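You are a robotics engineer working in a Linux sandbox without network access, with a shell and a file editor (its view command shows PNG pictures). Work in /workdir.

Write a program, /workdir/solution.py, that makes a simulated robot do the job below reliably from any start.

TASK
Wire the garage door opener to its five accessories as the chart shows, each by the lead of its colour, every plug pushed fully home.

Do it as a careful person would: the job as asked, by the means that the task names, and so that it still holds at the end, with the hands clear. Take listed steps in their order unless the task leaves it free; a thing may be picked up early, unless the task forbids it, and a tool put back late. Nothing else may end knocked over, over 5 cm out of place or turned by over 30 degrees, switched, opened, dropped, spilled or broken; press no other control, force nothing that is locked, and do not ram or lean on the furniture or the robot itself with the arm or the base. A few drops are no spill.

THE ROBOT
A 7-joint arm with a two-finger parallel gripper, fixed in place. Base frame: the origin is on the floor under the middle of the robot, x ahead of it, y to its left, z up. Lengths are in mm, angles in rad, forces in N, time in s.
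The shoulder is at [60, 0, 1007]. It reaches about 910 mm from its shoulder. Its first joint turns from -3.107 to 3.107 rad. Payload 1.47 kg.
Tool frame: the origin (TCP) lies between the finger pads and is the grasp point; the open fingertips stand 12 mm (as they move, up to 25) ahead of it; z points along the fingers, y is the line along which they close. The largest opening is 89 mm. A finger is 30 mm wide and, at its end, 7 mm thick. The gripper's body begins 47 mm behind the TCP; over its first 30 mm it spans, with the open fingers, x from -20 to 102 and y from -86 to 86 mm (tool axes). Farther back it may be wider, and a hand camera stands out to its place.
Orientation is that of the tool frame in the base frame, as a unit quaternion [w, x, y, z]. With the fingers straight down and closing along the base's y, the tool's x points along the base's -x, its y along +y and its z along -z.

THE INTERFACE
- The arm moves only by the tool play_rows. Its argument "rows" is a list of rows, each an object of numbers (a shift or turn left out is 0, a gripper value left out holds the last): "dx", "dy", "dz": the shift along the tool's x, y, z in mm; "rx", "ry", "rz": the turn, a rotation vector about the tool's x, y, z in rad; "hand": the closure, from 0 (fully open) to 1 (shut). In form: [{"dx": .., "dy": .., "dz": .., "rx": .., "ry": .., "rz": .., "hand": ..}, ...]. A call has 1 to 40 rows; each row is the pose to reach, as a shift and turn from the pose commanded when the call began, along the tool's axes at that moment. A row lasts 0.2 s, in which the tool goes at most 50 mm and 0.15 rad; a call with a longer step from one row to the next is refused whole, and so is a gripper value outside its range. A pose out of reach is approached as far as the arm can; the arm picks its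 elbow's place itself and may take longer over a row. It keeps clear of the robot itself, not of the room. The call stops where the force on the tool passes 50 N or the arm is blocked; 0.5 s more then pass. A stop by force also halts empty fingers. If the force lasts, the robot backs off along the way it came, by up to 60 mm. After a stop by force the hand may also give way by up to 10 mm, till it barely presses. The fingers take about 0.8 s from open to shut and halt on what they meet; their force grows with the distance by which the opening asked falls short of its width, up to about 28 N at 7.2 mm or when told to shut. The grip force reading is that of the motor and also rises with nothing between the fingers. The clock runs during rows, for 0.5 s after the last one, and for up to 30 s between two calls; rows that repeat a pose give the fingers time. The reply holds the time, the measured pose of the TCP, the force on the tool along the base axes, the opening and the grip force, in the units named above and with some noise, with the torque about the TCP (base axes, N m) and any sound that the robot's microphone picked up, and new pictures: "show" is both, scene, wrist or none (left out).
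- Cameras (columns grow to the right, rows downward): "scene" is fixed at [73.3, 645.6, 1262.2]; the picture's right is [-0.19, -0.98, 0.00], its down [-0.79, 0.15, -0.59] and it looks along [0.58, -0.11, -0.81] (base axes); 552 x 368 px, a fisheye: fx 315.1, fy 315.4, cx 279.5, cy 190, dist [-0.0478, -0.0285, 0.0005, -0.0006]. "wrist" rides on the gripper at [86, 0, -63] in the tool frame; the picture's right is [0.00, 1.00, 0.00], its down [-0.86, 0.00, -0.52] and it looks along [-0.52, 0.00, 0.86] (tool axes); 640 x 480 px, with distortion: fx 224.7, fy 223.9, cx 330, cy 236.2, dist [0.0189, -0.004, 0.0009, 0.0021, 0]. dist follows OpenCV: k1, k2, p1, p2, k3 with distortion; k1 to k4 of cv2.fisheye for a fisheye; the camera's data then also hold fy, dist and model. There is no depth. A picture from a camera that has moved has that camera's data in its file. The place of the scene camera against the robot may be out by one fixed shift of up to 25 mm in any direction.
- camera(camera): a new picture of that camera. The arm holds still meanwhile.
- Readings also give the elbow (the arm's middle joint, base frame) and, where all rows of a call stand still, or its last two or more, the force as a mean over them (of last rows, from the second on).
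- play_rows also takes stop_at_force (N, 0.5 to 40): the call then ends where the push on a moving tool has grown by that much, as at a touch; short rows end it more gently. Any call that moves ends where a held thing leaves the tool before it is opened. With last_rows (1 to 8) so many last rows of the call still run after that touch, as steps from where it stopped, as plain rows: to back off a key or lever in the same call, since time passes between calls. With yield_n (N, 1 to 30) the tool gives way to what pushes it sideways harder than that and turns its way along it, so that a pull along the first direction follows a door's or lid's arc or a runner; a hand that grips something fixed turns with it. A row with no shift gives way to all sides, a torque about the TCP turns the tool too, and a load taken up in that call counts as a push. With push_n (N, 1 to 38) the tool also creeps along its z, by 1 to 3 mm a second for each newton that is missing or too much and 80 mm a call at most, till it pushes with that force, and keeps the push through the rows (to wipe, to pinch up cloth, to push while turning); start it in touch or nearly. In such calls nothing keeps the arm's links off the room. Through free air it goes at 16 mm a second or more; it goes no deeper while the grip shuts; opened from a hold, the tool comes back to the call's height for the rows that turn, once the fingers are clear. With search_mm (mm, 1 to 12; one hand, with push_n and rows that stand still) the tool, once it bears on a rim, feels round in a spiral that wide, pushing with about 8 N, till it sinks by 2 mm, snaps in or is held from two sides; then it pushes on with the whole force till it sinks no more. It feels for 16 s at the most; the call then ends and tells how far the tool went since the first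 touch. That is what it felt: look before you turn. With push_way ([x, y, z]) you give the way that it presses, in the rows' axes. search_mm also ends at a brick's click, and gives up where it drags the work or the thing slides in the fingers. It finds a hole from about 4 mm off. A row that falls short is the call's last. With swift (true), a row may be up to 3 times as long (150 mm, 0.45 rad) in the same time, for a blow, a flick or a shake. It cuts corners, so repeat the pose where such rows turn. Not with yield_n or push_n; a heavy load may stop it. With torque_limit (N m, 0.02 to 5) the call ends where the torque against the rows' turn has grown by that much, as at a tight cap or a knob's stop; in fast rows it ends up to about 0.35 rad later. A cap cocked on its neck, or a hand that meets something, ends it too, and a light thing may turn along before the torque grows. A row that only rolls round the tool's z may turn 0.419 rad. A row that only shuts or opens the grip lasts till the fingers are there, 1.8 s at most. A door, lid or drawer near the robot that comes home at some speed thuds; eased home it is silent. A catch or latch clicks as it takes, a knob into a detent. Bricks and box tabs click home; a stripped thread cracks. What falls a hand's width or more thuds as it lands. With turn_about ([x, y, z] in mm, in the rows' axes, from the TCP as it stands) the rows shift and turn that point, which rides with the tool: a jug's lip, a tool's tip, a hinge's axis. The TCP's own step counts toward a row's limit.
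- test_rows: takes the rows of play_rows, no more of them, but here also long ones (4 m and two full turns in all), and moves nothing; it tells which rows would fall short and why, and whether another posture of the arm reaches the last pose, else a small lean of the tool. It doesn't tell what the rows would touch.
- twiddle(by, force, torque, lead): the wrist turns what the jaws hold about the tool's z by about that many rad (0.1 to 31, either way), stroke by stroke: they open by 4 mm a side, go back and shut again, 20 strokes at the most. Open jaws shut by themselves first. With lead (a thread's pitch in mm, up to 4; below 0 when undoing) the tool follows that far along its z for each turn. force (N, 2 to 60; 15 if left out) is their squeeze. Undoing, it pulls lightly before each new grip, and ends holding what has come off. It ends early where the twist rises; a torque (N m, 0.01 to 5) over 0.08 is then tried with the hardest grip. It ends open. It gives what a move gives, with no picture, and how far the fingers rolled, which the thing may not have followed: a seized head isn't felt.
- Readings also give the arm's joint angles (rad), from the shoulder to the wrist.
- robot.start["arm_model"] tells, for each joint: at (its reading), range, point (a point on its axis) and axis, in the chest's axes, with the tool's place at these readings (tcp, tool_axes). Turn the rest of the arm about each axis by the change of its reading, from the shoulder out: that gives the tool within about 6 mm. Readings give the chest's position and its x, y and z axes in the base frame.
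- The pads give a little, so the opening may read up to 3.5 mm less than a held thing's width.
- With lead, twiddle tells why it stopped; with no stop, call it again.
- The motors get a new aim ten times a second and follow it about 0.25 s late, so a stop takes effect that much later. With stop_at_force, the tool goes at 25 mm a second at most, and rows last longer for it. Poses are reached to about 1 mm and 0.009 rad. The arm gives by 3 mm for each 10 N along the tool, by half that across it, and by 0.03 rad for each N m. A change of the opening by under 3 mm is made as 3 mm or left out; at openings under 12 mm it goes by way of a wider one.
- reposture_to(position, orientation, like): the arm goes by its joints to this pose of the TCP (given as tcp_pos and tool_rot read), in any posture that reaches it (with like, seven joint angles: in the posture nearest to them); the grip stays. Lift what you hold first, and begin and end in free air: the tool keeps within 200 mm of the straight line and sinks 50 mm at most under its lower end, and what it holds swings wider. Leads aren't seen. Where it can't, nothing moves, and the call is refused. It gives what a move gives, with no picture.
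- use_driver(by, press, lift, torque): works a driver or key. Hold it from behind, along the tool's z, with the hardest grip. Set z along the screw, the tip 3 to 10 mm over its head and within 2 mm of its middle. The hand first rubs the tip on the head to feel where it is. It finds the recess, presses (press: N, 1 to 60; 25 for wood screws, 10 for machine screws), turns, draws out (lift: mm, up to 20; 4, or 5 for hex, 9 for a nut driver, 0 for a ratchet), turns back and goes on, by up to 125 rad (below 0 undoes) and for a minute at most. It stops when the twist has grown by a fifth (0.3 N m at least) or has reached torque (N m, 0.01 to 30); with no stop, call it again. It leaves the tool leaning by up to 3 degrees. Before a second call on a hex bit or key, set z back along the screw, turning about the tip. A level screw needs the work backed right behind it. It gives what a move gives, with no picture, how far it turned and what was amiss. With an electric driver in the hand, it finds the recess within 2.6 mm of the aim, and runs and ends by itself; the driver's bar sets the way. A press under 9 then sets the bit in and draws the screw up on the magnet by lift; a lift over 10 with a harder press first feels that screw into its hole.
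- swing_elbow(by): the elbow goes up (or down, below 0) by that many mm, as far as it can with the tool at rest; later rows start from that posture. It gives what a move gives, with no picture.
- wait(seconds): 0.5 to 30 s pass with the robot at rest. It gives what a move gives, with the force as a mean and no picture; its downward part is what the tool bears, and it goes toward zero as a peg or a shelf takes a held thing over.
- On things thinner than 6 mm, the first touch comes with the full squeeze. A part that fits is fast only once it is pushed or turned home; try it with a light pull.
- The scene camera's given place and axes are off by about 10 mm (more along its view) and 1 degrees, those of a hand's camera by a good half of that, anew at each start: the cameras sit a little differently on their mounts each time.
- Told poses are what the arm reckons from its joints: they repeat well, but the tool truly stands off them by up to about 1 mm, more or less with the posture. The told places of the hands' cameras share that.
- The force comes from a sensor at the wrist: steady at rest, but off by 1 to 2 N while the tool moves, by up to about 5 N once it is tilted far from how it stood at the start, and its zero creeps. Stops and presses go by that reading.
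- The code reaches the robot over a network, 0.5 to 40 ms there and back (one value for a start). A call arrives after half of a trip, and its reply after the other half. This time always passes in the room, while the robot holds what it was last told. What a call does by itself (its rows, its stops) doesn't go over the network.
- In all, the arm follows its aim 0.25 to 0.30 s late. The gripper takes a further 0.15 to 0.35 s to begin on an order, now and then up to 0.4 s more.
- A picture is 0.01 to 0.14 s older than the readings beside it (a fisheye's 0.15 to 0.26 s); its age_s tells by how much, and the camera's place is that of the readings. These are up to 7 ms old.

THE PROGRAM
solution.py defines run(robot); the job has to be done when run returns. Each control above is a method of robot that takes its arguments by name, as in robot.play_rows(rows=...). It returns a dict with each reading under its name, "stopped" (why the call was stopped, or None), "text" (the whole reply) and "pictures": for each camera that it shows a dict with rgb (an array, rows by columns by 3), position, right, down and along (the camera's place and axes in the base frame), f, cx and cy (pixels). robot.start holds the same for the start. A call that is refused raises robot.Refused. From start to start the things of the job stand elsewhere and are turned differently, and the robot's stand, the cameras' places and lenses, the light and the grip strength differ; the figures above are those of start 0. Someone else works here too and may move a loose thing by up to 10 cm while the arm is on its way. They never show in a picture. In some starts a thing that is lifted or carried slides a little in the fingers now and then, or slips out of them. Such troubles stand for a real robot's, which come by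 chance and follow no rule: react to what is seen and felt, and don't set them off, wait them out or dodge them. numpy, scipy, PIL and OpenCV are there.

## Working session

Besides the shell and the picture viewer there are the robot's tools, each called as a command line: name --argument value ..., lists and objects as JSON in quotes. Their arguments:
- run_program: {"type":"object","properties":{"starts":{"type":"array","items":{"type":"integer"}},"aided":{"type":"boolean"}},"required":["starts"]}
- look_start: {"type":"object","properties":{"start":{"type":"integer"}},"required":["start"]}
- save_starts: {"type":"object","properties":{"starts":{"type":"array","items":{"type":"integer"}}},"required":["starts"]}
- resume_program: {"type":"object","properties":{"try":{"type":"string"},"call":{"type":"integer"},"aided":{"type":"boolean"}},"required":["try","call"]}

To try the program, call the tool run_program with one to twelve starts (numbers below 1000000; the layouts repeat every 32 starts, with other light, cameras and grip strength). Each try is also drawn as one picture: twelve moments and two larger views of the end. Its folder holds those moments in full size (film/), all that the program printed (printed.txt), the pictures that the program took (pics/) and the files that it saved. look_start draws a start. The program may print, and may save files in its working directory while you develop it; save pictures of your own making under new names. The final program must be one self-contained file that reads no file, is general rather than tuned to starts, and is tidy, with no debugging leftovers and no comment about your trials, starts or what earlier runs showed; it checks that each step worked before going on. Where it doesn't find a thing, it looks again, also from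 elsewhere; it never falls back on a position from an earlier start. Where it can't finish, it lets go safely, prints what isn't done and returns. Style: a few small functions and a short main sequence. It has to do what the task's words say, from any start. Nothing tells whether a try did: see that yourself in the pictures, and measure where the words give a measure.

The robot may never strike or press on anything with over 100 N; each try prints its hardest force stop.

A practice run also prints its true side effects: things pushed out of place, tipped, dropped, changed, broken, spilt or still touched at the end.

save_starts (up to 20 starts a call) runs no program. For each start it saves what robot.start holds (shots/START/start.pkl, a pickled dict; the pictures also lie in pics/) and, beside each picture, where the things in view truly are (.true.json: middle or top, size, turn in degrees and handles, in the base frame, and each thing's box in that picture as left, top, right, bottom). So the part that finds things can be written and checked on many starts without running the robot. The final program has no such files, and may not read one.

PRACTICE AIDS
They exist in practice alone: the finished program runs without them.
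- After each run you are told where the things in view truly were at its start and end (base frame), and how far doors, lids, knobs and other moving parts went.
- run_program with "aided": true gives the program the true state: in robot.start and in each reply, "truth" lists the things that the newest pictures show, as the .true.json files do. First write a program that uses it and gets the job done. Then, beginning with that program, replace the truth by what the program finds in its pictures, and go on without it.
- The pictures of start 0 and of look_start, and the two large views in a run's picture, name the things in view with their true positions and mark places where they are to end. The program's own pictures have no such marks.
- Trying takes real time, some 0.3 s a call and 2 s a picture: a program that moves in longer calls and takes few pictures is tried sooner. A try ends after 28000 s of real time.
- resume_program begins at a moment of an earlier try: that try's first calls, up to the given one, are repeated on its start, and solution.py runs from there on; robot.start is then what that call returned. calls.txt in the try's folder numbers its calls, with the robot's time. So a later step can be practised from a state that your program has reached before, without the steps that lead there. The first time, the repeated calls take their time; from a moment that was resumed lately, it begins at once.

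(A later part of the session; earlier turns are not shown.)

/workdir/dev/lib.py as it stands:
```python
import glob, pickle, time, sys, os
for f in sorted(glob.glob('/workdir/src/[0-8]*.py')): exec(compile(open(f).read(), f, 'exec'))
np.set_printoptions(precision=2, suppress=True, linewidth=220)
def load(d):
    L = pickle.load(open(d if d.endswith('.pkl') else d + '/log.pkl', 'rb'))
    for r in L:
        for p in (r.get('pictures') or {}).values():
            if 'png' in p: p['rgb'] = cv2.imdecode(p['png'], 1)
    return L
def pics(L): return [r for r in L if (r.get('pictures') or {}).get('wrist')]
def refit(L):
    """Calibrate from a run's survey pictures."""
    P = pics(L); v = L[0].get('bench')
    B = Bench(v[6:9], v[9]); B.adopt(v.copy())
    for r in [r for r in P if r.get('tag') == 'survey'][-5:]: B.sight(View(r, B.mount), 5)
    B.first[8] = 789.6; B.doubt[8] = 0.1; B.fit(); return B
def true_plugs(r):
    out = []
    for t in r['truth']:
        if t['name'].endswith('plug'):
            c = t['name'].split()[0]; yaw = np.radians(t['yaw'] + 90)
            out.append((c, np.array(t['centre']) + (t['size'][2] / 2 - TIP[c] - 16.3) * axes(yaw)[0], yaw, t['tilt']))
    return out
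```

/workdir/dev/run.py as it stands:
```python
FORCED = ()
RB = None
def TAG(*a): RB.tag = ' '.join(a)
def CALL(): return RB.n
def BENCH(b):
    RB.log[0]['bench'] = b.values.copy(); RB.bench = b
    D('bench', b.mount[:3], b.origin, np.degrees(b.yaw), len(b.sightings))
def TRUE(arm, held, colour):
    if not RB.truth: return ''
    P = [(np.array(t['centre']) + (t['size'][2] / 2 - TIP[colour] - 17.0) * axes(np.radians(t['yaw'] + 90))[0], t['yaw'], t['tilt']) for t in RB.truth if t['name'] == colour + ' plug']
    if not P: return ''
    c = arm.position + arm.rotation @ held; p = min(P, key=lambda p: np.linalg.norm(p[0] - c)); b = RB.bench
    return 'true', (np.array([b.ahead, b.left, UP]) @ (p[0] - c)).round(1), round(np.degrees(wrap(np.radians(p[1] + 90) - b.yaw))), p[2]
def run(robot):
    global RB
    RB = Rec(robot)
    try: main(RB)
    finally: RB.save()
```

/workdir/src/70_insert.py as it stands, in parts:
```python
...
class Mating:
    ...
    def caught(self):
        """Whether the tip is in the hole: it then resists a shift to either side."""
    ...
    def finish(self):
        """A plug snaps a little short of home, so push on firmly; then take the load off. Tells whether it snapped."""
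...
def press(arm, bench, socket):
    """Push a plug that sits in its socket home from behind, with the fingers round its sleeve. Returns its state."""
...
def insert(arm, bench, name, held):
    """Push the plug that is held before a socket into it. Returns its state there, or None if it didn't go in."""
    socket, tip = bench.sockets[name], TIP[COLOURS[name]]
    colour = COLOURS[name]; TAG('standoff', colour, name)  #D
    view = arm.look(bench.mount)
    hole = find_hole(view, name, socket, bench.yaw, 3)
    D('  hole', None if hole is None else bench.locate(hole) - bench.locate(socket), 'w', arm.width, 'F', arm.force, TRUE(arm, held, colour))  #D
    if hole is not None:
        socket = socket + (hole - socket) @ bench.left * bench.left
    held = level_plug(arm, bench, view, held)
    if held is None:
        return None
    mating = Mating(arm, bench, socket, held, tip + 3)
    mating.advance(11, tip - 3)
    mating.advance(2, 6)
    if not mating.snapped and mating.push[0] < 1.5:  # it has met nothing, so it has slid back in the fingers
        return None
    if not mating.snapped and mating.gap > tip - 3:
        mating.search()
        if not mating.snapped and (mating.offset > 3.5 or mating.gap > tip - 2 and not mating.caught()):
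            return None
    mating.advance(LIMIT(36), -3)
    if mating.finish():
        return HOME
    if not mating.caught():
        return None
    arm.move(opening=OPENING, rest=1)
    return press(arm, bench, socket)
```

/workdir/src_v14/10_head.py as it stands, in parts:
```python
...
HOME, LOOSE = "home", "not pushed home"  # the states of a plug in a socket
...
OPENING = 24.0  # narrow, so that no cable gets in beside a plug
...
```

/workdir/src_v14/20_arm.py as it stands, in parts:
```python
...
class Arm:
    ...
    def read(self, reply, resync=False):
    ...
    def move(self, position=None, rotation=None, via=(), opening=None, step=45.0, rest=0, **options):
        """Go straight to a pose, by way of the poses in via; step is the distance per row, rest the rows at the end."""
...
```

```bash
cd /workdir && cat > dev/t14.py <<'E'
import glob,re,collections,numpy as np
A=[]
for d in sorted(glob.glob('/workdir/runs/01[568]_*')+glob.glob('/workdir/runs/023_*')):
    rs=[]
    for l in open(d+'/dbg.txt'):
        m=re.match(r'== (yellow|blue|white|red|green) (\w+ \w+)',l)
        if m: c=m[1]; n=m[2]; t=None
        m=re.match(r"  hole .*'true', array\(\[(.*?)\]\), (-?\d+), (\d+)\)",l)
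        if m: t=int(m[3]); off=[float(x) for x in m[1].split(',')]
        m=re.match(r'  rise (-?[\d.]+)',l)
        if m and t: rs.append((c,float(m[1]),t,off[0],off[2],n))
    A+=[(d[-12:],)+r for r in rs]
R=np.array([(a[2],a[3],a[4],a[5]) for a in A])
print(len(R)); 
for lo,hi in ((0,85),(85,88),(88,93),(93,96),(96,100),(100,140)):
    s=R[(R[:,1]>=lo)&(R[:,1]<hi)]
    print(lo,hi,len(s),np.percentile(s[:,0],[0,5,50,95,100]).round(1) if len(s) else '', (s[:,0]>2.5).sum())
print([ (a[0][4:],a[1],a[2],a[3],a[4],a[5]) for a in A if a[2]>2.5 or abs(a[3]-90)>4])
s=R[abs(R[:,1]-90)<2]; print(np.linalg.lstsq(np.c_[s[:,2],s[:,3],np.ones(len(s))],s[:,0],rcond=None)[0], s[:,0].std())
for c in ('yellow','blue','white','red','green'): print(c,np.percentile([a[2] for a in A if a[1]==c and abs(a[3]-90)<2],[5,50,95]))
E
python3 dev/t14.py; sed -n '/^def rear_rise/,/^def insert/p' src/70_insert.py
```

```text
484
0 85 5 [4.1 4.4 5.8 8.2 8.4] 5
85 88 3 [0.6 0.8 2.4 8.  8.6] 1
88 93 459 [-3.4 -0.2  1.4  3.1  7.8] 59
93 96 14 [-1.6 -1.2  0.5  2.2  2.4] 0
96 100 3 [-1.2 -1.1 -0.4  0.5  0.6] 0
100 140 0  0
[('start128', 'green', 2.85, 90, 0.6, -1.0), ('start128', 'red', 2.6, 90, 0.1, -0.3), ('start128', 'blue', 3.1, 90, 1.2, -0.1), ('start128', 'blue', 2.6, 90, -0.8, -1.0), ('start129', 'green', 2.6, 90, -0.4, -0.2), ('start129', 'blue', 3.1, 90, -0.2, 0.7), ('start134', 'blue', -1.15, 99, 0.5, -2.0), ('start138', 'white', 2.85, 90, 0.1, 5.8), ('start139', 'yellow', 2.6, 90, -0.4, -0.7), ('start139', 'yellow', 2.85, 90, 0.8, -0.4), ('start142', 'green', 2.85, 90, -0.1, -1.1), ('start142', 'yellow', 4.1, 89, -1.4, -0.5), ('start143', 'blue', 4.1, 81, -0.8, 0.8), ('start143', 'red', 3.35, 90, 1.7, -0.5), ('start143', 'white', 3.1, 90, 5.6, -0.9), ('start143', 'white', 5.35, 81, -0.4, 2.1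), ('start143', 'yellow', 3.85, 90, -0.4, -0.7), ('start143', 'red', 8.35, 76, 0.8, 2.1), ('start145', 'red', 3.35, 90, -1.3, 0.2), ('start145', 'yellow', 3.85, 90, 0.8, 0.8), ('start145', 'white', 4.1, 90, -1.2, 0.6), ('start145', 'yellow', 8.6, 87, -13.5, 1.7), ('start154', 'green', 2.85, 90, -0.5, -0.7), ('start154', 'white', 2.85, 90, -2.5, -0.1), ('start130', 'yellow', 3.6, 89, 0.5, -0.4), ('start131', 'red', 2.85, 90, 1.3, -0.3), ('start132', 'yellow', 3.6, 90, 0.0, -1.3), ('start135', 'white', 2.6, 90, -0.6, -0.3), ('start135', 'yellow', 3.35, 90, 0.2, -0.2), ('start136', 'white', 2.6, 90, -1.6, -0.3), ('start137', 'blue', 3.1, 90, 0.8, 0.3), ('start146', 'yellow', 2.6, 90, -0.1, -0.8), ('start147', 'blue', 0.6, 96, 1.1, -1.8), ('start147', 'red', 7.1, 89, -13.1, -1.2), ('start147', 'yellow', 2.85, 90, -0.7, -1.1), ('start148', 'white', 2.85, 88, 0.0, -1.6), ('start149', 'white', 2.6, 90, -0.9, -0.0), ('start150', 'yellow', 2.85, 90, 0.7, -1.4), ('start151', 'green', 2.6, 90, -1.0, -0.5), ('start151', 'red', 2.6, 90, -0.5, -0.9), ('start153', 'green', 2.6, 90, 0.2, -0.4), ('start153', 'yellow', 2.6, 90, 0.1, -0.1), ('start155', 'yellow', 2.6, 90, 0.3, -0.8), ('start155', 'white', 3.6, 90, -0.6, -0.7), ('start157', 'red', 4.1, 90, 3.7, 1.4), ('start157', 'white', 4.35, 90, 1.0, 0.9), ('start157', 'blue', 3.1, 90, 0.4, 1.0), ('start157', 'red', 2.6, 90, 1.1, 0.7), ('start159', 'green', 2.6, 90, 0.5, -0.1), ('start159', 'yellow', 2.6, 90, 0.9, 0.1), ('start161', 'yellow', 2.6, 90, -0.2, 1.1), ('start177', 'white', 4.35, 90, -0.9, -1.0), ('start177', 'yellow', 2.85, 90, -0.9, -1.0), ('start177', 'yellow', 7.85, 88, -17.0, -1.1), ('start179', 'red', 5.35, 89, 5.2, 0.5), ('start179', 'white', 2.85, 91, -0.2, -0.7), ('start179', 'yellow', 3.35, 90, 1.3, -0.3), ('start215',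 'yellow', 3.35, 90, 0.6, -0.4), ('start215', 'red', 3.35, 90, 1.2, -0.6), ('start215', 'yellow', 2.85, 90, 0.0, -0.6), ('start236', 'yellow', 2.85, 90, 1.2, -0.7), ('start236', 'green', 4.35, 90, -0.8, -0.3), ('start239', 'red', 3.35, 90, 0.1, -0.8), ('start239', 'white', 7.6, 71, 1.7, 3.8), ('start239', 'red', 5.85, 75, -2.1, 3.2), ('start240', 'red', 2.6, 90, 1.1, -0.5), ('start247', 'white', 2.6, 90, -1.0, -1.0), ('start247', 'green', -0.4, 97, 0.6, -0.6)]
[0.26694773 0.03475715 1.42632167] 1.0551177493074124
yellow [0.35   1.6    3.4875]
blue [0.35   1.35   2.5375]
white [-0.65    0.35    2.9875]
red [0.35 1.35 3.35]
green [0.2375 1.1    2.6   ]
def rear_rise(view, bench, centre):
    """How much higher than expected the lower rear edge of a held plug shows against the bright bench."""
    rises, sides = np.arange(14, -12, -0.25), np.linspace(3.5, 6, 6)
    column = centre - BODY / 2 * bench.ahead + (rises[:, None, None] - THICK / 2) * UP
    left, right = (np.median(view.sample(view.grey, column + side * sides[:, None] * bench.left), 1)
                   for side in (1, -1))
    light = np.minimum(left, right)
    bright = (light > np.median(light[:14]) + 0.35) & (rises < 12)
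    return rises[bright.argmax()] - 1.4 if bright.any() else 0.0


def level_plug(arm, bench, view, held):
    """Tilt the tool if the held plug points down. Returns its middle in the tool frame; None if it sits badly."""
    centre = arm.aim[0] + arm.aim[1] @ held
    rise = rear_rise(view, bench, view.tcp + view.tool @ held)
    D('  rise', rise)  #D
    if rise > 2.5:
        pitch = min(0.045 * rise, 0.4)
        held, rotation = held + arm.aim[1].T @ UP * pitch * BODY / 2, arm.aim[1] @ turn([0, -pitch, 0])
        arm.move(centre - rotation @ held, rotation, step=10, rest=2, stop_at_force=8)
        D('  levelled', np.degrees(pitch), arm.stopped)  #D
        TAG('level'); SHOW(arm)  #D
    return None if rise < -4.5 or arm.stopped else held


def insert(arm, bench, name, held):
```

```bash
cd /workdir && sed -n '/^def insert/,$p' src/70_insert.py | tail -16 && python3 - <<'E'
def sub(p, *pairs):
    s=open(p).read()
    for a,b in pairs:
        assert s.count(a)==1,(p,a,s.count(a))
        s=s.replace(a,b)
    open(p,'w').write(s)
sub('src/70_insert.py',
('rises[bright.argmax()] - 1.4','rises[bright.argmax()] - 2.8'),
('min(0.045 * rise, 0.4)','min(0.05 * rise, 0.4)'),
('rise < -4.5 or','rise < -6 or'),
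('''    if mating.finish():
        return HOME
    if not mating.caught():
        return None
    arm.move(opening=OPENING, rest=1)
    return press(arm, bench, socket)
''','''    snapped = mating.finish()
    if snapped and mating.gap < 1.7:
        return HOME
    if not snapped and not mating.caught():
        return None
    arm.move(opening=OPENING, rest=1)  # out of the grip, a cocked plug comes straight
    state = press(arm, bench, socket)
    return HOME if snapped else state
'''))
E
bash dev/mk.sh dev/run.py
```

```text
    mating = Mating(arm, bench, socket, held, tip + 3)
    mating.advance(11, tip - 3)
    mating.advance(2, 6)
    if not mating.snapped and mating.push[0] < 1.5:  # it has met nothing, so it has slid back in the fingers
        return None
    if not mating.snapped and mating.gap > tip - 3:
        mating.search()
        if not mating.snapped and (mating.offset > 3.5 or mating.gap > tip - 2 and not mating.caught()):
            return None
    mating.advance(LIMIT(36), -3)
    if mating.finish():
        return HOME
    if not mating.caught():
        return None
    arm.move(opening=OPENING, rest=1)
    return press(arm, bench, socket)
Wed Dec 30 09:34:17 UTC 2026
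```

run_program --starts '[271,303,335,367,226,227,228,229,230,231,241,253]' --aided true

```text
start 271: the program ran to its end; ended at 2118 s after 1002 calls; force stops 0; side effects: none; picture: runs/025_start271/film.png
truly, at the start (base frame, mm): yellow lead middle [18.0, 561.0, 743.0]; yellow plug middle [124.0, 578.0, 747.0], turned -67.0 degrees; yellow plug middle [104.0, 626.0, 747.0], turned -67.0 degrees; blue lead middle [200.0, 369.0, 744.0]; blue plug middle [278.0, 455.0, 748.0], turned -50.0 degrees; blue plug middle [288.0, 408.0, 747.0], turned -48.0 degrees; white lead middle [264.0, 413.0, 744.0]; white plug middle [308.0, 509.0, 747.0], turned -7.0 degrees; white plug middle [255.0, 521.0, 747.0], turned -12.0 degrees; red lead middle [342.0, 342.0, 745.0]; red plug middle [352.0, 447.0, 747.0], turned -19.0 degrees; red plug middle [400.0, 430.0, 747.0], turned -21.0 degrees; green lead middle [518.0, 171.0, 743.0]; green plug middle [569.0, 266.0, 747.0], turned -42.0 degrees; green plug middle [607.0, 231.0, 747.0], turned -42.0 degrees
truly, at the end (base frame, mm): yellow lead middle [161.0, 583.0, 767.0]; yellow plug middle [305.0, 574.0, 790.0], turned -45.0 degrees; yellow plug middle [157.0, 723.0, 790.0], turned -45.0 degrees; blue lead middle [358.0, 396.0, 761.0]; blue plug middle [337.0, 541.0, 790.0], turned -43.0 degrees; blue plug middle [503.0, 376.0, 790.0], turned -46.0 degrees; white lead middle [255.0, 528.0, 811.0]; white plug middle [368.0, 510.0, 790.0], turned 135.0 degrees; white plug middle [226.0, 652.0, 790.0], turned -46.0 degrees; red lead middle [418.0, 336.0, 764.0]; red plug middle [399.0, 477.0, 790.0], turned -45.0 degrees; red plug middle [570.0, 306.0, 790.0], turned -46.0 degrees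; green lead middle [478.0, 290.0, 773.0]; green plug middle [433.0, 447.0, 790.0], turned -45.0 degrees; green plug middle [636.0, 244.0, 790.0], turned -45.0 degrees
All ten plugs are home.

start 303: the program ran to its end; ended at 2443 s after 1396 calls; force stops 0; side effects: none; picture: runs/025_start303/film.png
truly, at the start (base frame, mm): yellow lead middle [18.0, 561.0, 743.0]; yellow plug middle [124.0, 578.0, 747.0], turned -67.0 degrees; yellow plug middle [104.0, 626.0, 747.0], turned -67.0 degrees; blue lead middle [200.0, 369.0, 744.0]; blue plug middle [278.0, 455.0, 748.0], turned -50.0 degrees; blue plug middle [288.0, 408.0, 747.0], turned -48.0 degrees; white lead middle [264.0, 413.0, 744.0]; white plug middle [308.0, 509.0, 747.0], turned -7.0 degrees; white plug middle [255.0, 521.0, 747.0], turned -12.0 degrees; red lead middle [342.0, 342.0, 745.0]; red plug middle [352.0, 447.0, 747.0], turned -19.0 degrees; red plug middle [400.0, 430.0, 747.0], turned -21.0 degrees; green lead middle [518.0, 171.0, 743.0]; green plug middle [569.0, 266.0, 747.0], turned -42.0 degrees; green plug middle [607.0, 231.0, 747.0], turned -42.0 degrees
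truly, at the end (base frame, mm): yellow lead middle [162.0, 583.0, 764.0]; yellow plug middle [305.0, 574.0, 790.0], turned -45.0 degrees; yellow plug middle [157.0, 723.0, 790.0], turned -45.0 degrees; blue lead middle [358.0, 441.0, 784.0]; blue plug middle [503.0, 376.0, 790.0], turned 135.0 degrees; blue plug middle [336.0, 541.0, 790.0], turned -45.0 degrees; white lead middle [259.0, 540.0, 772.0]; white plug middle [270.0, 617.0, 747.0], turned 19.0 degrees; white plug middle [227.0, 651.0, 790.0], turned -43.0 degrees; red lead middle [418.0, 335.0, 765.0]; red plug middle [399.0, 477.0, 790.0], turned -45.0 degrees; red plug middle [570.0, 306.0, 790.0], turned -46.0 degrees; green lead middle [479.0, 290.0, 770.0]; green plug middle [636.0, 244.0, 790.0], turned -46.0 degrees
Not done: port 3 (empty)

start 335: the program ran to its end; ended at 2111 s after 1196 calls; force stops 1, the hardest at 50 N; side effects: none; picture: runs/025_start335/film.png
truly, at the start (base frame, mm): yellow lead middle [18.0, 561.0, 743.0]; yellow plug middle [124.0, 578.0, 747.0], turned -67.0 degrees; yellow plug middle [104.0, 626.0, 747.0], turned -67.0 degrees; blue lead middle [200.0, 369.0, 744.0]; blue plug middle [278.0, 455.0, 748.0], turned -50.0 degrees; blue plug middle [288.0, 408.0, 747.0], turned -48.0 degrees; white lead middle [264.0, 413.0, 744.0]; white plug middle [308.0, 509.0, 747.0], turned -7.0 degrees; white plug middle [255.0, 521.0, 747.0], turned -12.0 degrees; red lead middle [342.0, 342.0, 745.0]; red plug middle [352.0, 447.0, 747.0], turned -19.0 degrees; red plug middle [400.0, 430.0, 747.0], turned -21.0 degrees; green lead middle [518.0, 171.0, 743.0]; green plug middle [569.0, 266.0, 747.0], turned -42.0 degrees; green plug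 middle [607.0, 231.0, 747.0], turned -42.0 degrees
truly, at the end (base frame, mm): yellow lead middle [160.0, 584.0, 766.0]; yellow plug middle [305.0, 574.0, 790.0], turned -46.0 degrees; yellow plug middle [157.0, 723.0, 790.0], turned -45.0 degrees; blue lead middle [360.0, 403.0, 762.0]; blue plug middle [336.0, 542.0, 790.0], turned -45.0 degrees; white lead middle [277.0, 527.0, 776.0]; white plug middle [368.0, 510.0, 789.0], turned 135.0 degrees; white plug middle [227.0, 651.0, 790.0], turned -43.0 degrees; red lead middle [411.0, 362.0, 777.0]; red plug middle [399.0, 477.0, 789.0], turned -44.0 degrees; green lead middle [478.0, 288.0, 776.0]
All ten plugs are home.

start 367: the program ran to its end; ended at 2701 s after 1355 calls; force stops 1, the hardest at 60 N; side effects: none; picture: runs/025_start367/film.png
truly, at the start (base frame, mm): yellow lead middle [18.0, 561.0, 743.0]; yellow plug middle [124.0, 578.0, 747.0], turned -67.0 degrees; yellow plug middle [104.0, 626.0, 747.0], turned -67.0 degrees; blue lead middle [200.0, 369.0, 744.0]; blue plug middle [278.0, 455.0, 748.0], turned -50.0 degrees; blue plug middle [288.0, 408.0, 747.0], turned -48.0 degrees; white lead middle [264.0, 413.0, 744.0]; white plug middle [308.0, 509.0, 747.0], turned -7.0 degrees; white plug middle [255.0, 521.0, 747.0], turned -12.0 degrees; red lead middle [342.0, 342.0, 745.0]; red plug middle [352.0, 447.0, 747.0], turned -19.0 degrees; red plug middle [400.0, 430.0, 747.0], turned -21.0 degrees; green lead middle [518.0, 171.0, 743.0]; green plug middle [569.0, 266.0, 747.0], turned -42.0 degrees; green plug middle [607.0, 231.0, 747.0], turned -42.0 degrees
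truly, at the end (base frame, mm): yellow lead middle [155.0, 591.0, 767.0]; yellow plug middle [305.0, 574.0, 790.0], turned -45.0 degrees; yellow plug middle [157.0, 723.0, 790.0], turned -45.0 degrees; blue lead middle [341.0, 420.0, 789.0]; blue plug middle [336.0, 541.0, 790.0], turned -45.0 degrees; white lead middle [306.0, 541.0, 773.0]; white plug middle [368.0, 510.0, 790.0], turned -45.0 degrees; white plug middle [227.0, 651.0, 790.0], turned -43.0 degrees
All ten plugs are home.

start 226: the program ran to its end; ended at 967 s after 494 calls; force stops 0; side effects: none; picture: runs/025_start226/film.png
truly, at the start (base frame, mm): yellow lead middle [-63.0, 597.0, 743.0]; yellow plug middle [37.0, 647.0, 747.0], turned -54.0 degrees; yellow plug middle [0.0, 681.0, 747.0], turned -47.0 degrees; blue lead middle [259.0, 398.0, 743.0]; blue plug middle [253.0, 506.0, 747.0], turned -11.0 degrees; blue plug middle [304.0, 496.0, 747.0], turned -10.0 degrees; white lead middle [56.0, 528.0, 743.0]; white plug middle [152.0, 570.0, 747.0], turned -54.0 degrees; white plug middle [125.0, 612.0, 747.0], turned -48.0 degrees; red lead middle [313.0, 368.0, 745.0]; red plug middle [385.0, 444.0, 748.0], turned -56.0 degrees; red plug middle [415.0, 401.0, 747.0], turned -57.0 degrees; green lead middle [486.0, 150.0, 743.0]; green plug middle [503.0, 256.0, 747.0], turned -23.0 degrees; green plug middle [551.0, 236.0, 747.0], turned -23.0 degrees
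truly, at the end (base frame, mm): yellow lead middle [128.0, 618.0, 765.0]; yellow plug middle [270.0, 609.0, 790.0], turned -45.0 degrees; yellow plug middle [121.0, 758.0, 790.0], turned -45.0 degrees; blue lead middle [321.0, 431.0, 762.0]; blue plug middle [301.0, 577.0, 790.0], turned -44.0 degrees; blue plug middle [467.0, 411.0, 790.0], turned -45.0 degrees; white lead middle [194.0, 550.0, 762.0]; white plug middle [333.0, 546.0, 790.0], turned -45.0 degrees; white plug middle [192.0, 687.0, 790.0], turned -44.0 degrees; red lead middle [388.0, 367.0, 761.0]; red plug middle [364.0, 512.0, 790.0], turned -45.0 degrees; red plug middle [535.0, 342.0, 790.0], turned -46.0 degrees; green lead middle [443.0, 325.0, 771.0]; green plug middle [397.0, 482.0, 790.0], turned -45.0 degrees; green plug middle [601.0, 279.0, 790.0], turned -46.0 degrees; wiring chart middle [418.0, 985.0, 873.0], turned -30.0 degrees
All ten plugs are home.

start 227: the program ran to its end; ended at 821 s after 438 calls; force stops 0; side effects: none; picture: runs/025_start227/film.png
truly, at the start (base frame, mm): yellow lead middle [483.0, 534.0, 743.0]; yellow plug middle [556.0, 455.0, 747.0], turned -123.0 degrees; yellow plug middle [584.0, 498.0, 747.0], turned -123.0 degrees; blue lead middle [480.0, 158.0, 745.0]; blue plug middle [562.0, 228.0, 747.0], turned -62.0 degrees; blue plug middle [585.0, 181.0, 747.0], turned -63.0 degrees; white lead middle [457.0, 289.0, 743.0]; white plug middle [563.0, 302.0, 747.0], turned -69.0 degrees; white plug middle [545.0, 350.0, 747.0], turned -69.0 degrees; red lead middle [471.0, 90.0, 743.0]; red plug middle [569.0, 51.0, 747.0], turned -126.0 degrees; red plug middle [538.0, 9.0, 747.0], turned -126.0 degrees; green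 lead middle [453.0, -150.0, 743.0]; green plug middle [558.0, -130.0, 747.0], turned -93.0 degrees; green plug middle [556.0, -182.0, 747.0], turned -93.0 degrees
truly, at the end (base frame, mm): yellow lead middle [527.0, 396.0, 765.0]; yellow plug middle [622.0, 290.0, 790.0], turned -90.0 degrees; yellow plug middle [622.0, 500.0, 790.0], turned -90.0 degrees; blue lead middle [532.0, 128.0, 762.0]; blue plug middle [621.0, 245.0, 790.0], turned -90.0 degrees; blue plug middle [621.0, 10.0, 790.0], turned -90.0 degrees; white lead middle [526.0, 301.0, 763.0]; white plug middle [621.0, 200.0, 790.0], turned -90.0 degrees; white plug middle [621.0, 400.0, 790.0], turned -89.0 degrees; red lead middle [534.0, 34.0, 761.0]; red plug middle [620.0, 155.0, 790.0], turned -90.0 degrees; red plug middle [620.0, -87.0, 790.0], turned -90.0 degrees; green lead middle [543.0, -34.0, 771.0]; green plug middle [622.0, -178.0, 790.0], turned -91.0 degrees; wiring chart middle [952.0, 530.0, 873.0], turned -76.0 degrees
All ten plugs are home.

start 228: the program ran to its end; ended at 887 s after 476 calls; force stops 0; side effects: none; picture: runs/025_start228/film.png
truly, at the start (base frame, mm): yellow lead middle [29.0, 643.0, 743.0]; yellow plug middle [132.0, 671.0, 747.0], turned -61.0 degrees; yellow plug middle [107.0, 716.0, 747.0], turned -61.0 degrees; blue lead middle [176.0, 380.0, 743.0]; blue plug middle [221.0, 477.0, 747.0], turned -38.0 degrees; blue plug middle [262.0, 445.0, 747.0], turned -38.0 degrees; white lead middle [142.0, 506.0, 743.0]; white plug middle [215.0, 584.0, 747.0], turned -29.0 degrees; white plug middle [170.0, 609.0, 747.0], turned -29.0 degrees; red lead middle [297.0, 384.0, 743.0]; red plug middle [377.0, 453.0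, 747.0], turned -63.0 degrees; red plug middle [400.0, 406.0, 747.0], turned -64.0 degrees; green lead middle [381.0, 260.0, 743.0]; green plug middle [449.0, 343.0, 747.0], turned -53.0 degrees; green plug middle [480.0, 302.0, 747.0], turned -53.0 degrees
truly, at the end (base frame, mm): yellow lead middle [128.0, 617.0, 765.0]; yellow plug middle [270.0, 610.0, 790.0], turned -45.0 degrees; yellow plug middle [121.0, 758.0, 790.0], turned -45.0 degrees; blue lead middle [321.0, 431.0, 762.0]; blue plug middle [301.0, 577.0, 790.0], turned -44.0 degrees; blue plug middle [467.0, 411.0, 790.0], turned -45.0 degrees; white lead middle [195.0, 550.0, 763.0]; white plug middle [333.0, 546.0, 790.0], turned -45.0 degrees; white plug middle [192.0, 687.0, 790.0], turned -45.0 degrees; red lead middle [389.0, 367.0, 761.0]; red plug middle [364.0, 512.0, 790.0], turned -44.0 degrees; red plug middle [535.0, 342.0, 790.0], turned -45.0 degrees; green lead middle [444.0, 325.0, 772.0]; green plug middle [397.0, 482.0, 790.0], turned -45.0 degrees; green plug middle [601.0, 279.0, 790.0], turned -45.0 degrees
All ten plugs are home.

start 229: the program ran to its end; ended at 1048 s after 573 calls; force stops 0; side effects: none; picture: runs/025_start229/film.png
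truly, at the start (base frame, mm): yellow lead middle [433.0, 566.0, 743.0]; yellow plug middle [507.0, 488.0, 747.0], turned -123.0 degrees; yellow plug middle [535.0, 532.0, 747.0], turned -123.0 degrees; blue lead middle [429.0, 195.0, 744.0]; blue plug middle [519.0, 253.0, 747.0], turned -72.0 degrees; blue plug middle [535.0, 204.0, 747.0], turned -72.0 degrees; white lead middle [415.0, 330.0, 743.0]; white plug middle [520.0, 305.0, 747.0], turned -89.0 degrees; white plug middle [519.0, 357.0, 747.0], turned -89.0 degrees; red lead middle [402.0, 154.0, 743.0]; red plug middle [512.0, 152.0, 748.0], turned -97.0 degrees; red plug middle [491.0, 108.0, 747.0], turned -103.0 degrees; green lead middle [430.0, 43.0, 743.0]; green plug middle [534.0, 15.0, 747.0], turned -119.0 degrees; green plug middle [508.0, -31.0, 747.0], turned -119.0 degrees
truly, at the end (base frame, mm): yellow lead middle [477.0, 446.0, 765.0]; yellow plug middle [572.0, 340.0, 790.0], turned -90.0 degrees; yellow plug middle [572.0, 550.0, 790.0], turned -90.0 degrees; blue lead middle [482.0, 178.0, 762.0]; blue plug middle [571.0, 295.0, 790.0], turned -89.0 degrees; blue plug middle [571.0, 60.0, 790.0], turned -90.0 degrees; white lead middle [477.0, 351.0, 763.0]; white plug middle [571.0, 250.0, 790.0], turned -90.0 degrees; white plug middle [571.0, 450.0, 790.0], turned -90.0 degrees; red lead middle [484.0, 85.0, 761.0]; red plug middle [570.0, 205.0, 790.0], turned -90.0 degrees; red plug middle [570.0, -37.0, 790.0], turned -91.0 degrees; green lead middle [494.0, 16.0, 772.0]; green plug middle [572.0, 160.0, 790.0], turned -90.0 degrees; green plug middle [572.0, -128.0, 790.0], turned -91.0 degrees
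All ten plugs are home.

start 230: the program ran to its end; ended at 1040 s after 543 calls; force stops 0; side effects: none; picture: runs/025_start230/film.png
truly, at the start (base frame, mm): yellow lead middle [80.0, 639.0, 743.0]; yellow plug middle [185.0, 663.0, 747.0], turned -63.0 degrees; yellow plug middle [161.0, 709.0, 747.0], turned -63.0 degrees; blue lead middle [224.0, 461.0, 744.0]; blue plug middle [278.0, 549.0, 747.0], turned -49.0 degrees; blue plug middle [320.0, 516.0, 747.0], turned -45.0 degrees; white lead middle [189.0, 563.0, 743.0]; white plug middle [281.0, 611.0, 747.0], turned -48.0 degrees; white plug middle [250.0, 657.0, 747.0], turned -46.0 degrees; red lead middle [411.0, 289.0, 743.0]; red plug middle [473.0, 375.0, 747.0], turned -50.0 degrees; red plug middle [506.0, 335.0, 747.0], turned -50.0 degrees; green lead middle [531.0, 204.0, 743.0]; green plug middle [587.0, 296.0, 747.0], turned -45.0 degrees; green plug middle [624.0, 259.0, 747.0], turned -45.0 degrees
truly, at the end (base frame, mm): yellow lead middle [198.0, 618.0, 765.0]; yellow plug middle [340.0, 610.0, 790.0], turned -45.0 degrees; yellow plug middle [192.0, 758.0, 790.0], turned -45.0 degrees; blue lead middle [391.0, 432.0, 762.0]; blue plug middle [372.0, 577.0, 790.0], turned -44.0 degrees; blue plug middle [538.0, 412.0, 790.0], turned -46.0 degrees; white lead middle [266.0, 550.0, 763.0]; white plug middle [404.0, 546.0, 790.0], turned -45.0 degrees; white plug middle [262.0, 687.0, 790.0], turned -45.0 degrees; red lead middle [459.0, 367.0, 761.0]; red plug middle [435.0, 513.0, 790.0], turned -45.0 degrees; red plug middle [606.0, 342.0, 790.0], turned -45.0 degrees; green lead middle [514.0, 325.0, 771.0]; green plug middle [468.0, 482.0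, 790.0], turned -45.0 degrees; green plug middle [671.0, 279.0, 790.0], turned -46.0 degrees
All ten plugs are home.

start 231: the program ran to its end; ended at 941 s after 504 calls; force stops 0; side effects: none; picture: runs/025_start231/film.png
truly, at the start (base frame, mm): yellow lead middle [333.0, 505.0, 743.0]; yellow plug middle [416.0, 436.0, 747.0], turned -116.0 degrees; yellow plug middle [438.0, 483.0, 747.0], turned -116.0 degrees; blue lead middle [399.0, 119.0, 743.0]; blue plug middle [503.0, 145.0, 747.0], turned -90.0 degrees; blue plug middle [503.0, 93.0, 747.0], turned -90.0 degrees; white lead middle [401.0, 336.0, 743.0]; white plug middle [485.0, 269.0, 747.0], turned -115.0 degrees; white plug middle [506.0, 316.0, 747.0], turned -115.0 degrees; red lead middle [373.0, -10.0, 743.0]; red plug middle [478.0, -7.0, 747.0], turned -103.0 degrees; red plug middle [467.0, -58.0, 747.0], turned -103.0 degrees; green lead middle [354.0, -193.0, 743.0]; green plug middle [444.0, -133.0, 747.0], turned -70.0 degrees; green plug middle [461.0, -182.0, 747.0], turned -70.0 degrees
truly, at the end (base frame, mm): yellow lead middle [477.0, 346.0, 765.0]; yellow plug middle [572.0, 240.0, 790.0], turned -90.0 degrees; yellow plug middle [572.0, 450.0, 790.0], turned -90.0 degrees; blue lead middle [482.0, 77.0, 761.0]; blue plug middle [571.0, 195.0, 790.0], turned -89.0 degrees; blue plug middle [571.0, -40.0, 790.0], turned -90.0 degrees; white lead middle [477.0, 251.0, 763.0]; white plug middle [571.0, 150.0, 790.0], turned -90.0 degrees; white plug middle [571.0, 350.0, 790.0], turned -90.0 degrees; red lead middle [488.0, -22.0, 761.0]; red plug middle [570.0, 105.0, 790.0], turned -90.0 degrees; red plug middle [570.0, -137.0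, 790.0], turned -91.0 degrees; green lead middle [493.0, -84.0, 771.0]; green plug middle [572.0, 60.0, 790.0], turned -90.0 degrees; green plug middle [572.0, -228.0, 790.0], turned -91.0 degrees; wiring chart middle [844.0, 554.0, 873.0], turned -74.0 degrees
All ten plugs are home.

start 241: the program ran to its end; ended at 1099 s after 560 calls; force stops 0; side effects: none; picture: runs/025_start241/film.png
truly, at the start (base frame, mm): yellow lead middle [422.0, 538.0, 743.0]; yellow plug middle [526.0, 511.0, 747.0], turned -90.0 degrees; yellow plug middle [527.0, 563.0, 747.0], turned -90.0 degrees; blue lead middle [430.0, 287.0, 743.0]; blue plug middle [540.0, 280.0, 747.0], turned -115.0 degrees; blue plug middle [519.0, 233.0, 747.0], turned -115.0 degrees; white lead middle [374.0, 368.0, 742.0]; white plug middle [448.0, 291.0, 747.0], turned -122.0 degrees; white plug middle [476.0, 335.0, 747.0], turned -122.0 degrees; red lead middle [481.0, 130.0, 743.0]; red plug middle [579.0, 169.0, 747.0], turned -82.0 degrees; red plug middle [585.0, 118.0, 747.0], turned -83.0 degrees; green lead middle [426.0, -72.0, 743.0]; green plug middle [529.0, -103.0, 747.0], turned -121.0 degrees; green plug middle [503.0, -148.0, 747.0], turned -121.0 degrees
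truly, at the end (base frame, mm): yellow lead middle [527.0, 397.0, 765.0]; yellow plug middle [622.0, 290.0, 790.0], turned -90.0 degrees; yellow plug middle [622.0, 500.0, 790.0], turned -90.0 degrees; blue lead middle [532.0, 124.0, 762.0]; blue plug middle [621.0, 245.0, 790.0], turned -89.0 degrees; blue plug middle [621.0, 10.0, 790.0], turned -90.0 degrees; white lead middle [526.0, 304.0, 762.0]; white plug middle [621.0, 200.0, 790.0], turned -90.0 degrees; white plug middle [621.0, 400.0, 790.0], turned -89.0 degrees; red lead middle [534.0, 34.0, 761.0]; red plug middle [620.0, 155.0, 790.0], turned -89.0 degrees; red plug middle [620.0, -87.0, 790.0], turned -91.0 degrees; green lead middle [544.0, -34.0, 771.0]; green plug middle [622.0, 110.0, 790.0], turned -90.0 degrees; green plug middle [622.0, -178.0, 790.0], turned -91.0 degrees; wiring chart middle [908.0, 445.0, 873.0], turned -69.0 degrees
All ten plugs are home.

start 253: the program ran to its end; ended at 933 s after 527 calls; force stops 0; side effects: none; picture: runs/025_start253/film.png
truly, at the start (base frame, mm): yellow lead middle [304.0, 457.0, 742.0]; yellow plug middle [391.0, 393.0, 747.0], turned -112.0 degrees; yellow plug middle [411.0, 441.0, 747.0], turned -112.0 degrees; blue lead middle [387.0, 117.0, 745.0]; blue plug middle [477.0, 115.0, 747.0], turned -77.0 degrees; blue plug middle [489.0, 64.0, 747.0], turned -77.0 degrees; white lead middle [369.0, 307.0, 743.0]; white plug middle [477.0, 307.0, 747.0], turned -76.0 degrees; white plug middle [464.0, 357.0, 747.0], turned -76.0 degrees; red lead middle [310.0, 44.0, 742.0]; red plug middle [413.0, 67.0, 747.0], turned -92.0 degrees; red plug middle [411.0, 15.0, 747.0], turned -92.0 degrees; green lead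 middle [416.0, -144.0, 743.0]; green plug middle [516.0, -185.0, 747.0], turned -126.0 degrees; green plug middle [485.0, -227.0, 747.0], turned -126.0 degrees
truly, at the end (base frame, mm): yellow lead middle [477.0, 346.0, 765.0]; yellow plug middle [572.0, 240.0, 790.0], turned -90.0 degrees; yellow plug middle [572.0, 450.0, 790.0], turned -90.0 degrees; blue lead middle [485.0, 93.0, 765.0]; blue plug middle [571.0, 195.0, 790.0], turned -89.0 degrees; blue plug middle [571.0, -40.0, 790.0], turned -90.0 degrees; white lead middle [477.0, 251.0, 763.0]; white plug middle [571.0, 150.0, 790.0], turned -91.0 degrees; white plug middle [572.0, 350.0, 790.0], turned -90.0 degrees; red lead middle [484.0, -16.0, 762.0]; red plug middle [570.0, 105.0, 790.0], turned -90.0 degrees; red plug middle [570.0, -137.0, 790.0], turned -90.0 degrees; green lead middle [493.0, -83.0, 774.0]; green plug middle [572.0, 60.0, 790.0], turned -90.0 degrees; green plug middle [572.0, -228.0, 790.0], turned -90.0 degrees
All ten plugs are home.
```

```bash
cd /workdir && grep -h "== hook" runs/025_start{271,303,335,367}/dbg.txt | cut -c1-220; CROP=120,150,520,450 python3 dev/sheet.py 1.75 2 025/271:25-42
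```

```text
== hook yellow white call 37 (inf, inf) [(array([139., 221.]), -22), (array([119., 269.]), -20), (array([85., 88.]), 34), (array([56., 42.]), 39)]
== hook white blue call 39 (inf, inf) [(array([57., 41.]), 37), (array([86., 87.]), 34), (array([117.,  24.]), -4), (array([143., -15.]), -6)]
== hook blue red call 43 (inf, inf) [(array([143., -17.]), -5), (array([117.,  23.]), -5), (array([ 69., -34.]), 27), (array([ 47., -79.]), 23)]
== hook red green call 47 (inf, inf) [(array([ 47., -80.]), 24), (array([ 69., -34.]), 28), (array([  46., -314.]), 2), (array([  43., -365.]), 1)]
== hook yellow white call 51 (inf, inf) [(array([138., 220.]), -22), (array([119., 269.]), -18), (array([86., 87.]), 32), (array([56., 41.]), 37)]
== hook yellow white call 35 (inf, inf) [(array([138., 222.]), -22), (array([119., 269.]), -19), (array([85., 89.]), 34), (array([56., 42.]), 35)]
== hook white blue call 37 (inf, inf) [(array([56., 43.]), 37), (array([85., 88.]), 35), (array([117.,  25.]), -5), (array([142., -14.]), -4)]
== hook blue red call 41 (inf, inf) [(array([143., -16.]), -5), (array([117.,  24.]), -4), (array([ 69., -33.]), 27), (array([ 47., -78.]), 24)]
== hook red green call 45 (inf, inf) [(array([ 46., -80.]), 26), (array([ 69., -35.]), 28), (array([  45., -313.]), 4), (array([  43., -365.]), 0)]
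== hook yellow white call 49 (inf, inf) [(array([138., 222.]), -22), (array([118., 269.]), -20), (array([86., 88.]), 33), (array([56., 42.]), 36)]
== hook yellow white call 34 (inf, inf) [(array([139., 221.]), -22), (array([119., 269.]), -19), (array([85., 88.]), 33), (array([56., 43.]), 38)]
== hook white blue call 36 (inf, inf) [(array([57., 42.]), 36), (array([87., 87.]), 34), (array([117.,  25.]), -5), (array([143., -14.]), -4)]
== hook blue red call 40 (inf, inf) [(array([143., -16.]), -5), (array([117.,  24.]), -4), (array([ 70., -34.]), 27), (array([ 48., -79.]), 23)]
== hook red green call 44 (inf, inf) [(array([ 47., -80.]), 25), (array([ 69., -34.]), 29), (array([  46., -313.]), 2), (array([  43., -365.]), 0)]
== hook yellow white call 48 (inf, inf) [(array([139., 221.]), -21), (array([120., 269.]), -19), (array([86., 87.]), 33), (array([56., 42.]), 37)]
== hook yellow white call 35 (inf, inf) [(array([137., 220.]), -23), (array([119., 269.]), -19), (array([86., 86.]), 33), (array([57., 40.]), 36)]
== hook white blue call 37 (inf, inf) [(array([57., 40.]), 37), (array([85., 87.]), 34), (array([117.,  24.]), -6), (array([142., -15.]), -4)]
== hook blue red call 41 (inf, inf) [(array([142., -16.]), -3), (array([117.,  24.]), -5), (array([ 68., -33.]), 26), (array([ 47., -79.]), 25)]
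== hook red green call 45 (inf, inf) [(array([ 46., -80.]), 25), (array([ 69., -35.]), 29), (array([  45., -314.]), 3), (array([  42., -365.]), 1)]
== hook yellow white call 49 (inf, inf) [(array([138., 220.]), -21), (array([119., 268.]), -18), (array([86., 86.]), 32), (array([57., 41.]), 36)]
```

View /workdir/view/a.png

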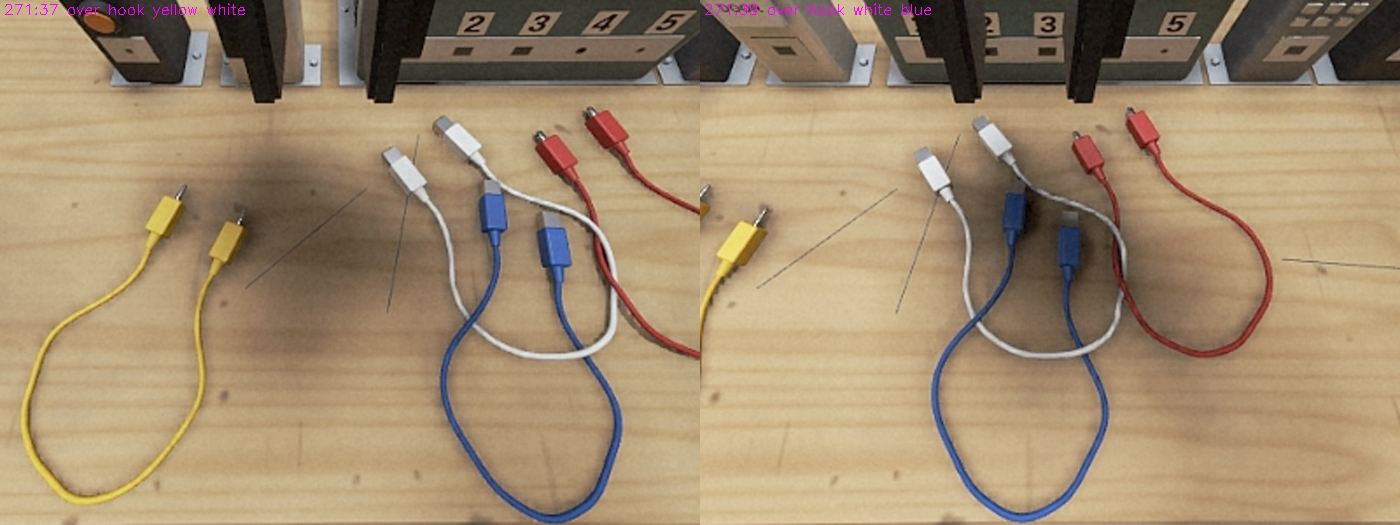

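```bash
cd /workdir && ls && wc -l src/*.py && cat dev/final.py && python3 dev/final.py && wc -l solution.py
```

```text
__pycache__
dev
gprof.pkl
hand.pkl
pics
prof.pkl
prof2.pkl
runs
shots
solution.py
src
src_v10
src_v11
src_v12
src_v13
src_v14
src_v8
start0
view
   76 src/10_head.py
  151 src/20_arm.py
   49 src/30_view.py
   91 src/40_row.py
   31 src/45_survey.py
  145 src/50_plugs.py
  180 src/60_grasp.py
  159 src/70_insert.py
  304 src/80_main.py
 1186 total
import glob,re
parts=[]
for f in sorted(glob.glob('/workdir/src/[0-8]*.py')):
    s=''.join(l for l in open(f) if not l.rstrip().endswith('#D'))
    parts.append(s.strip('\n'))
s='\n\n\n'.join(parts)+'\n'
s=s.replace('LIMIT(36)','36').replace('SKEWS((0, 0.3, 0.6, -0.3))','(0, 0.3, 0.6, -0.3)').replace('def main(robot)','def run(robot)')
assert not re.search(r'\b(D|TAG|SHOW|BENCH|TRUE|CALL|LIMIT|SKEWS)\(',s)
open('/workdir/solution.py','w').write(s); compile(s,'solution.py','exec')
print(s.count('\n'),'lines'); 
for i,l in enumerate(s.split('\n'),1):
    if len(l)>120: print(i,len(l),l.strip())
1132 lines
588 123 masks = {colour: shares[colour] * (outside(view, plug) if colour in ("white", plug.colour) else 1) for colour in CHART}
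1132 solution.py
```

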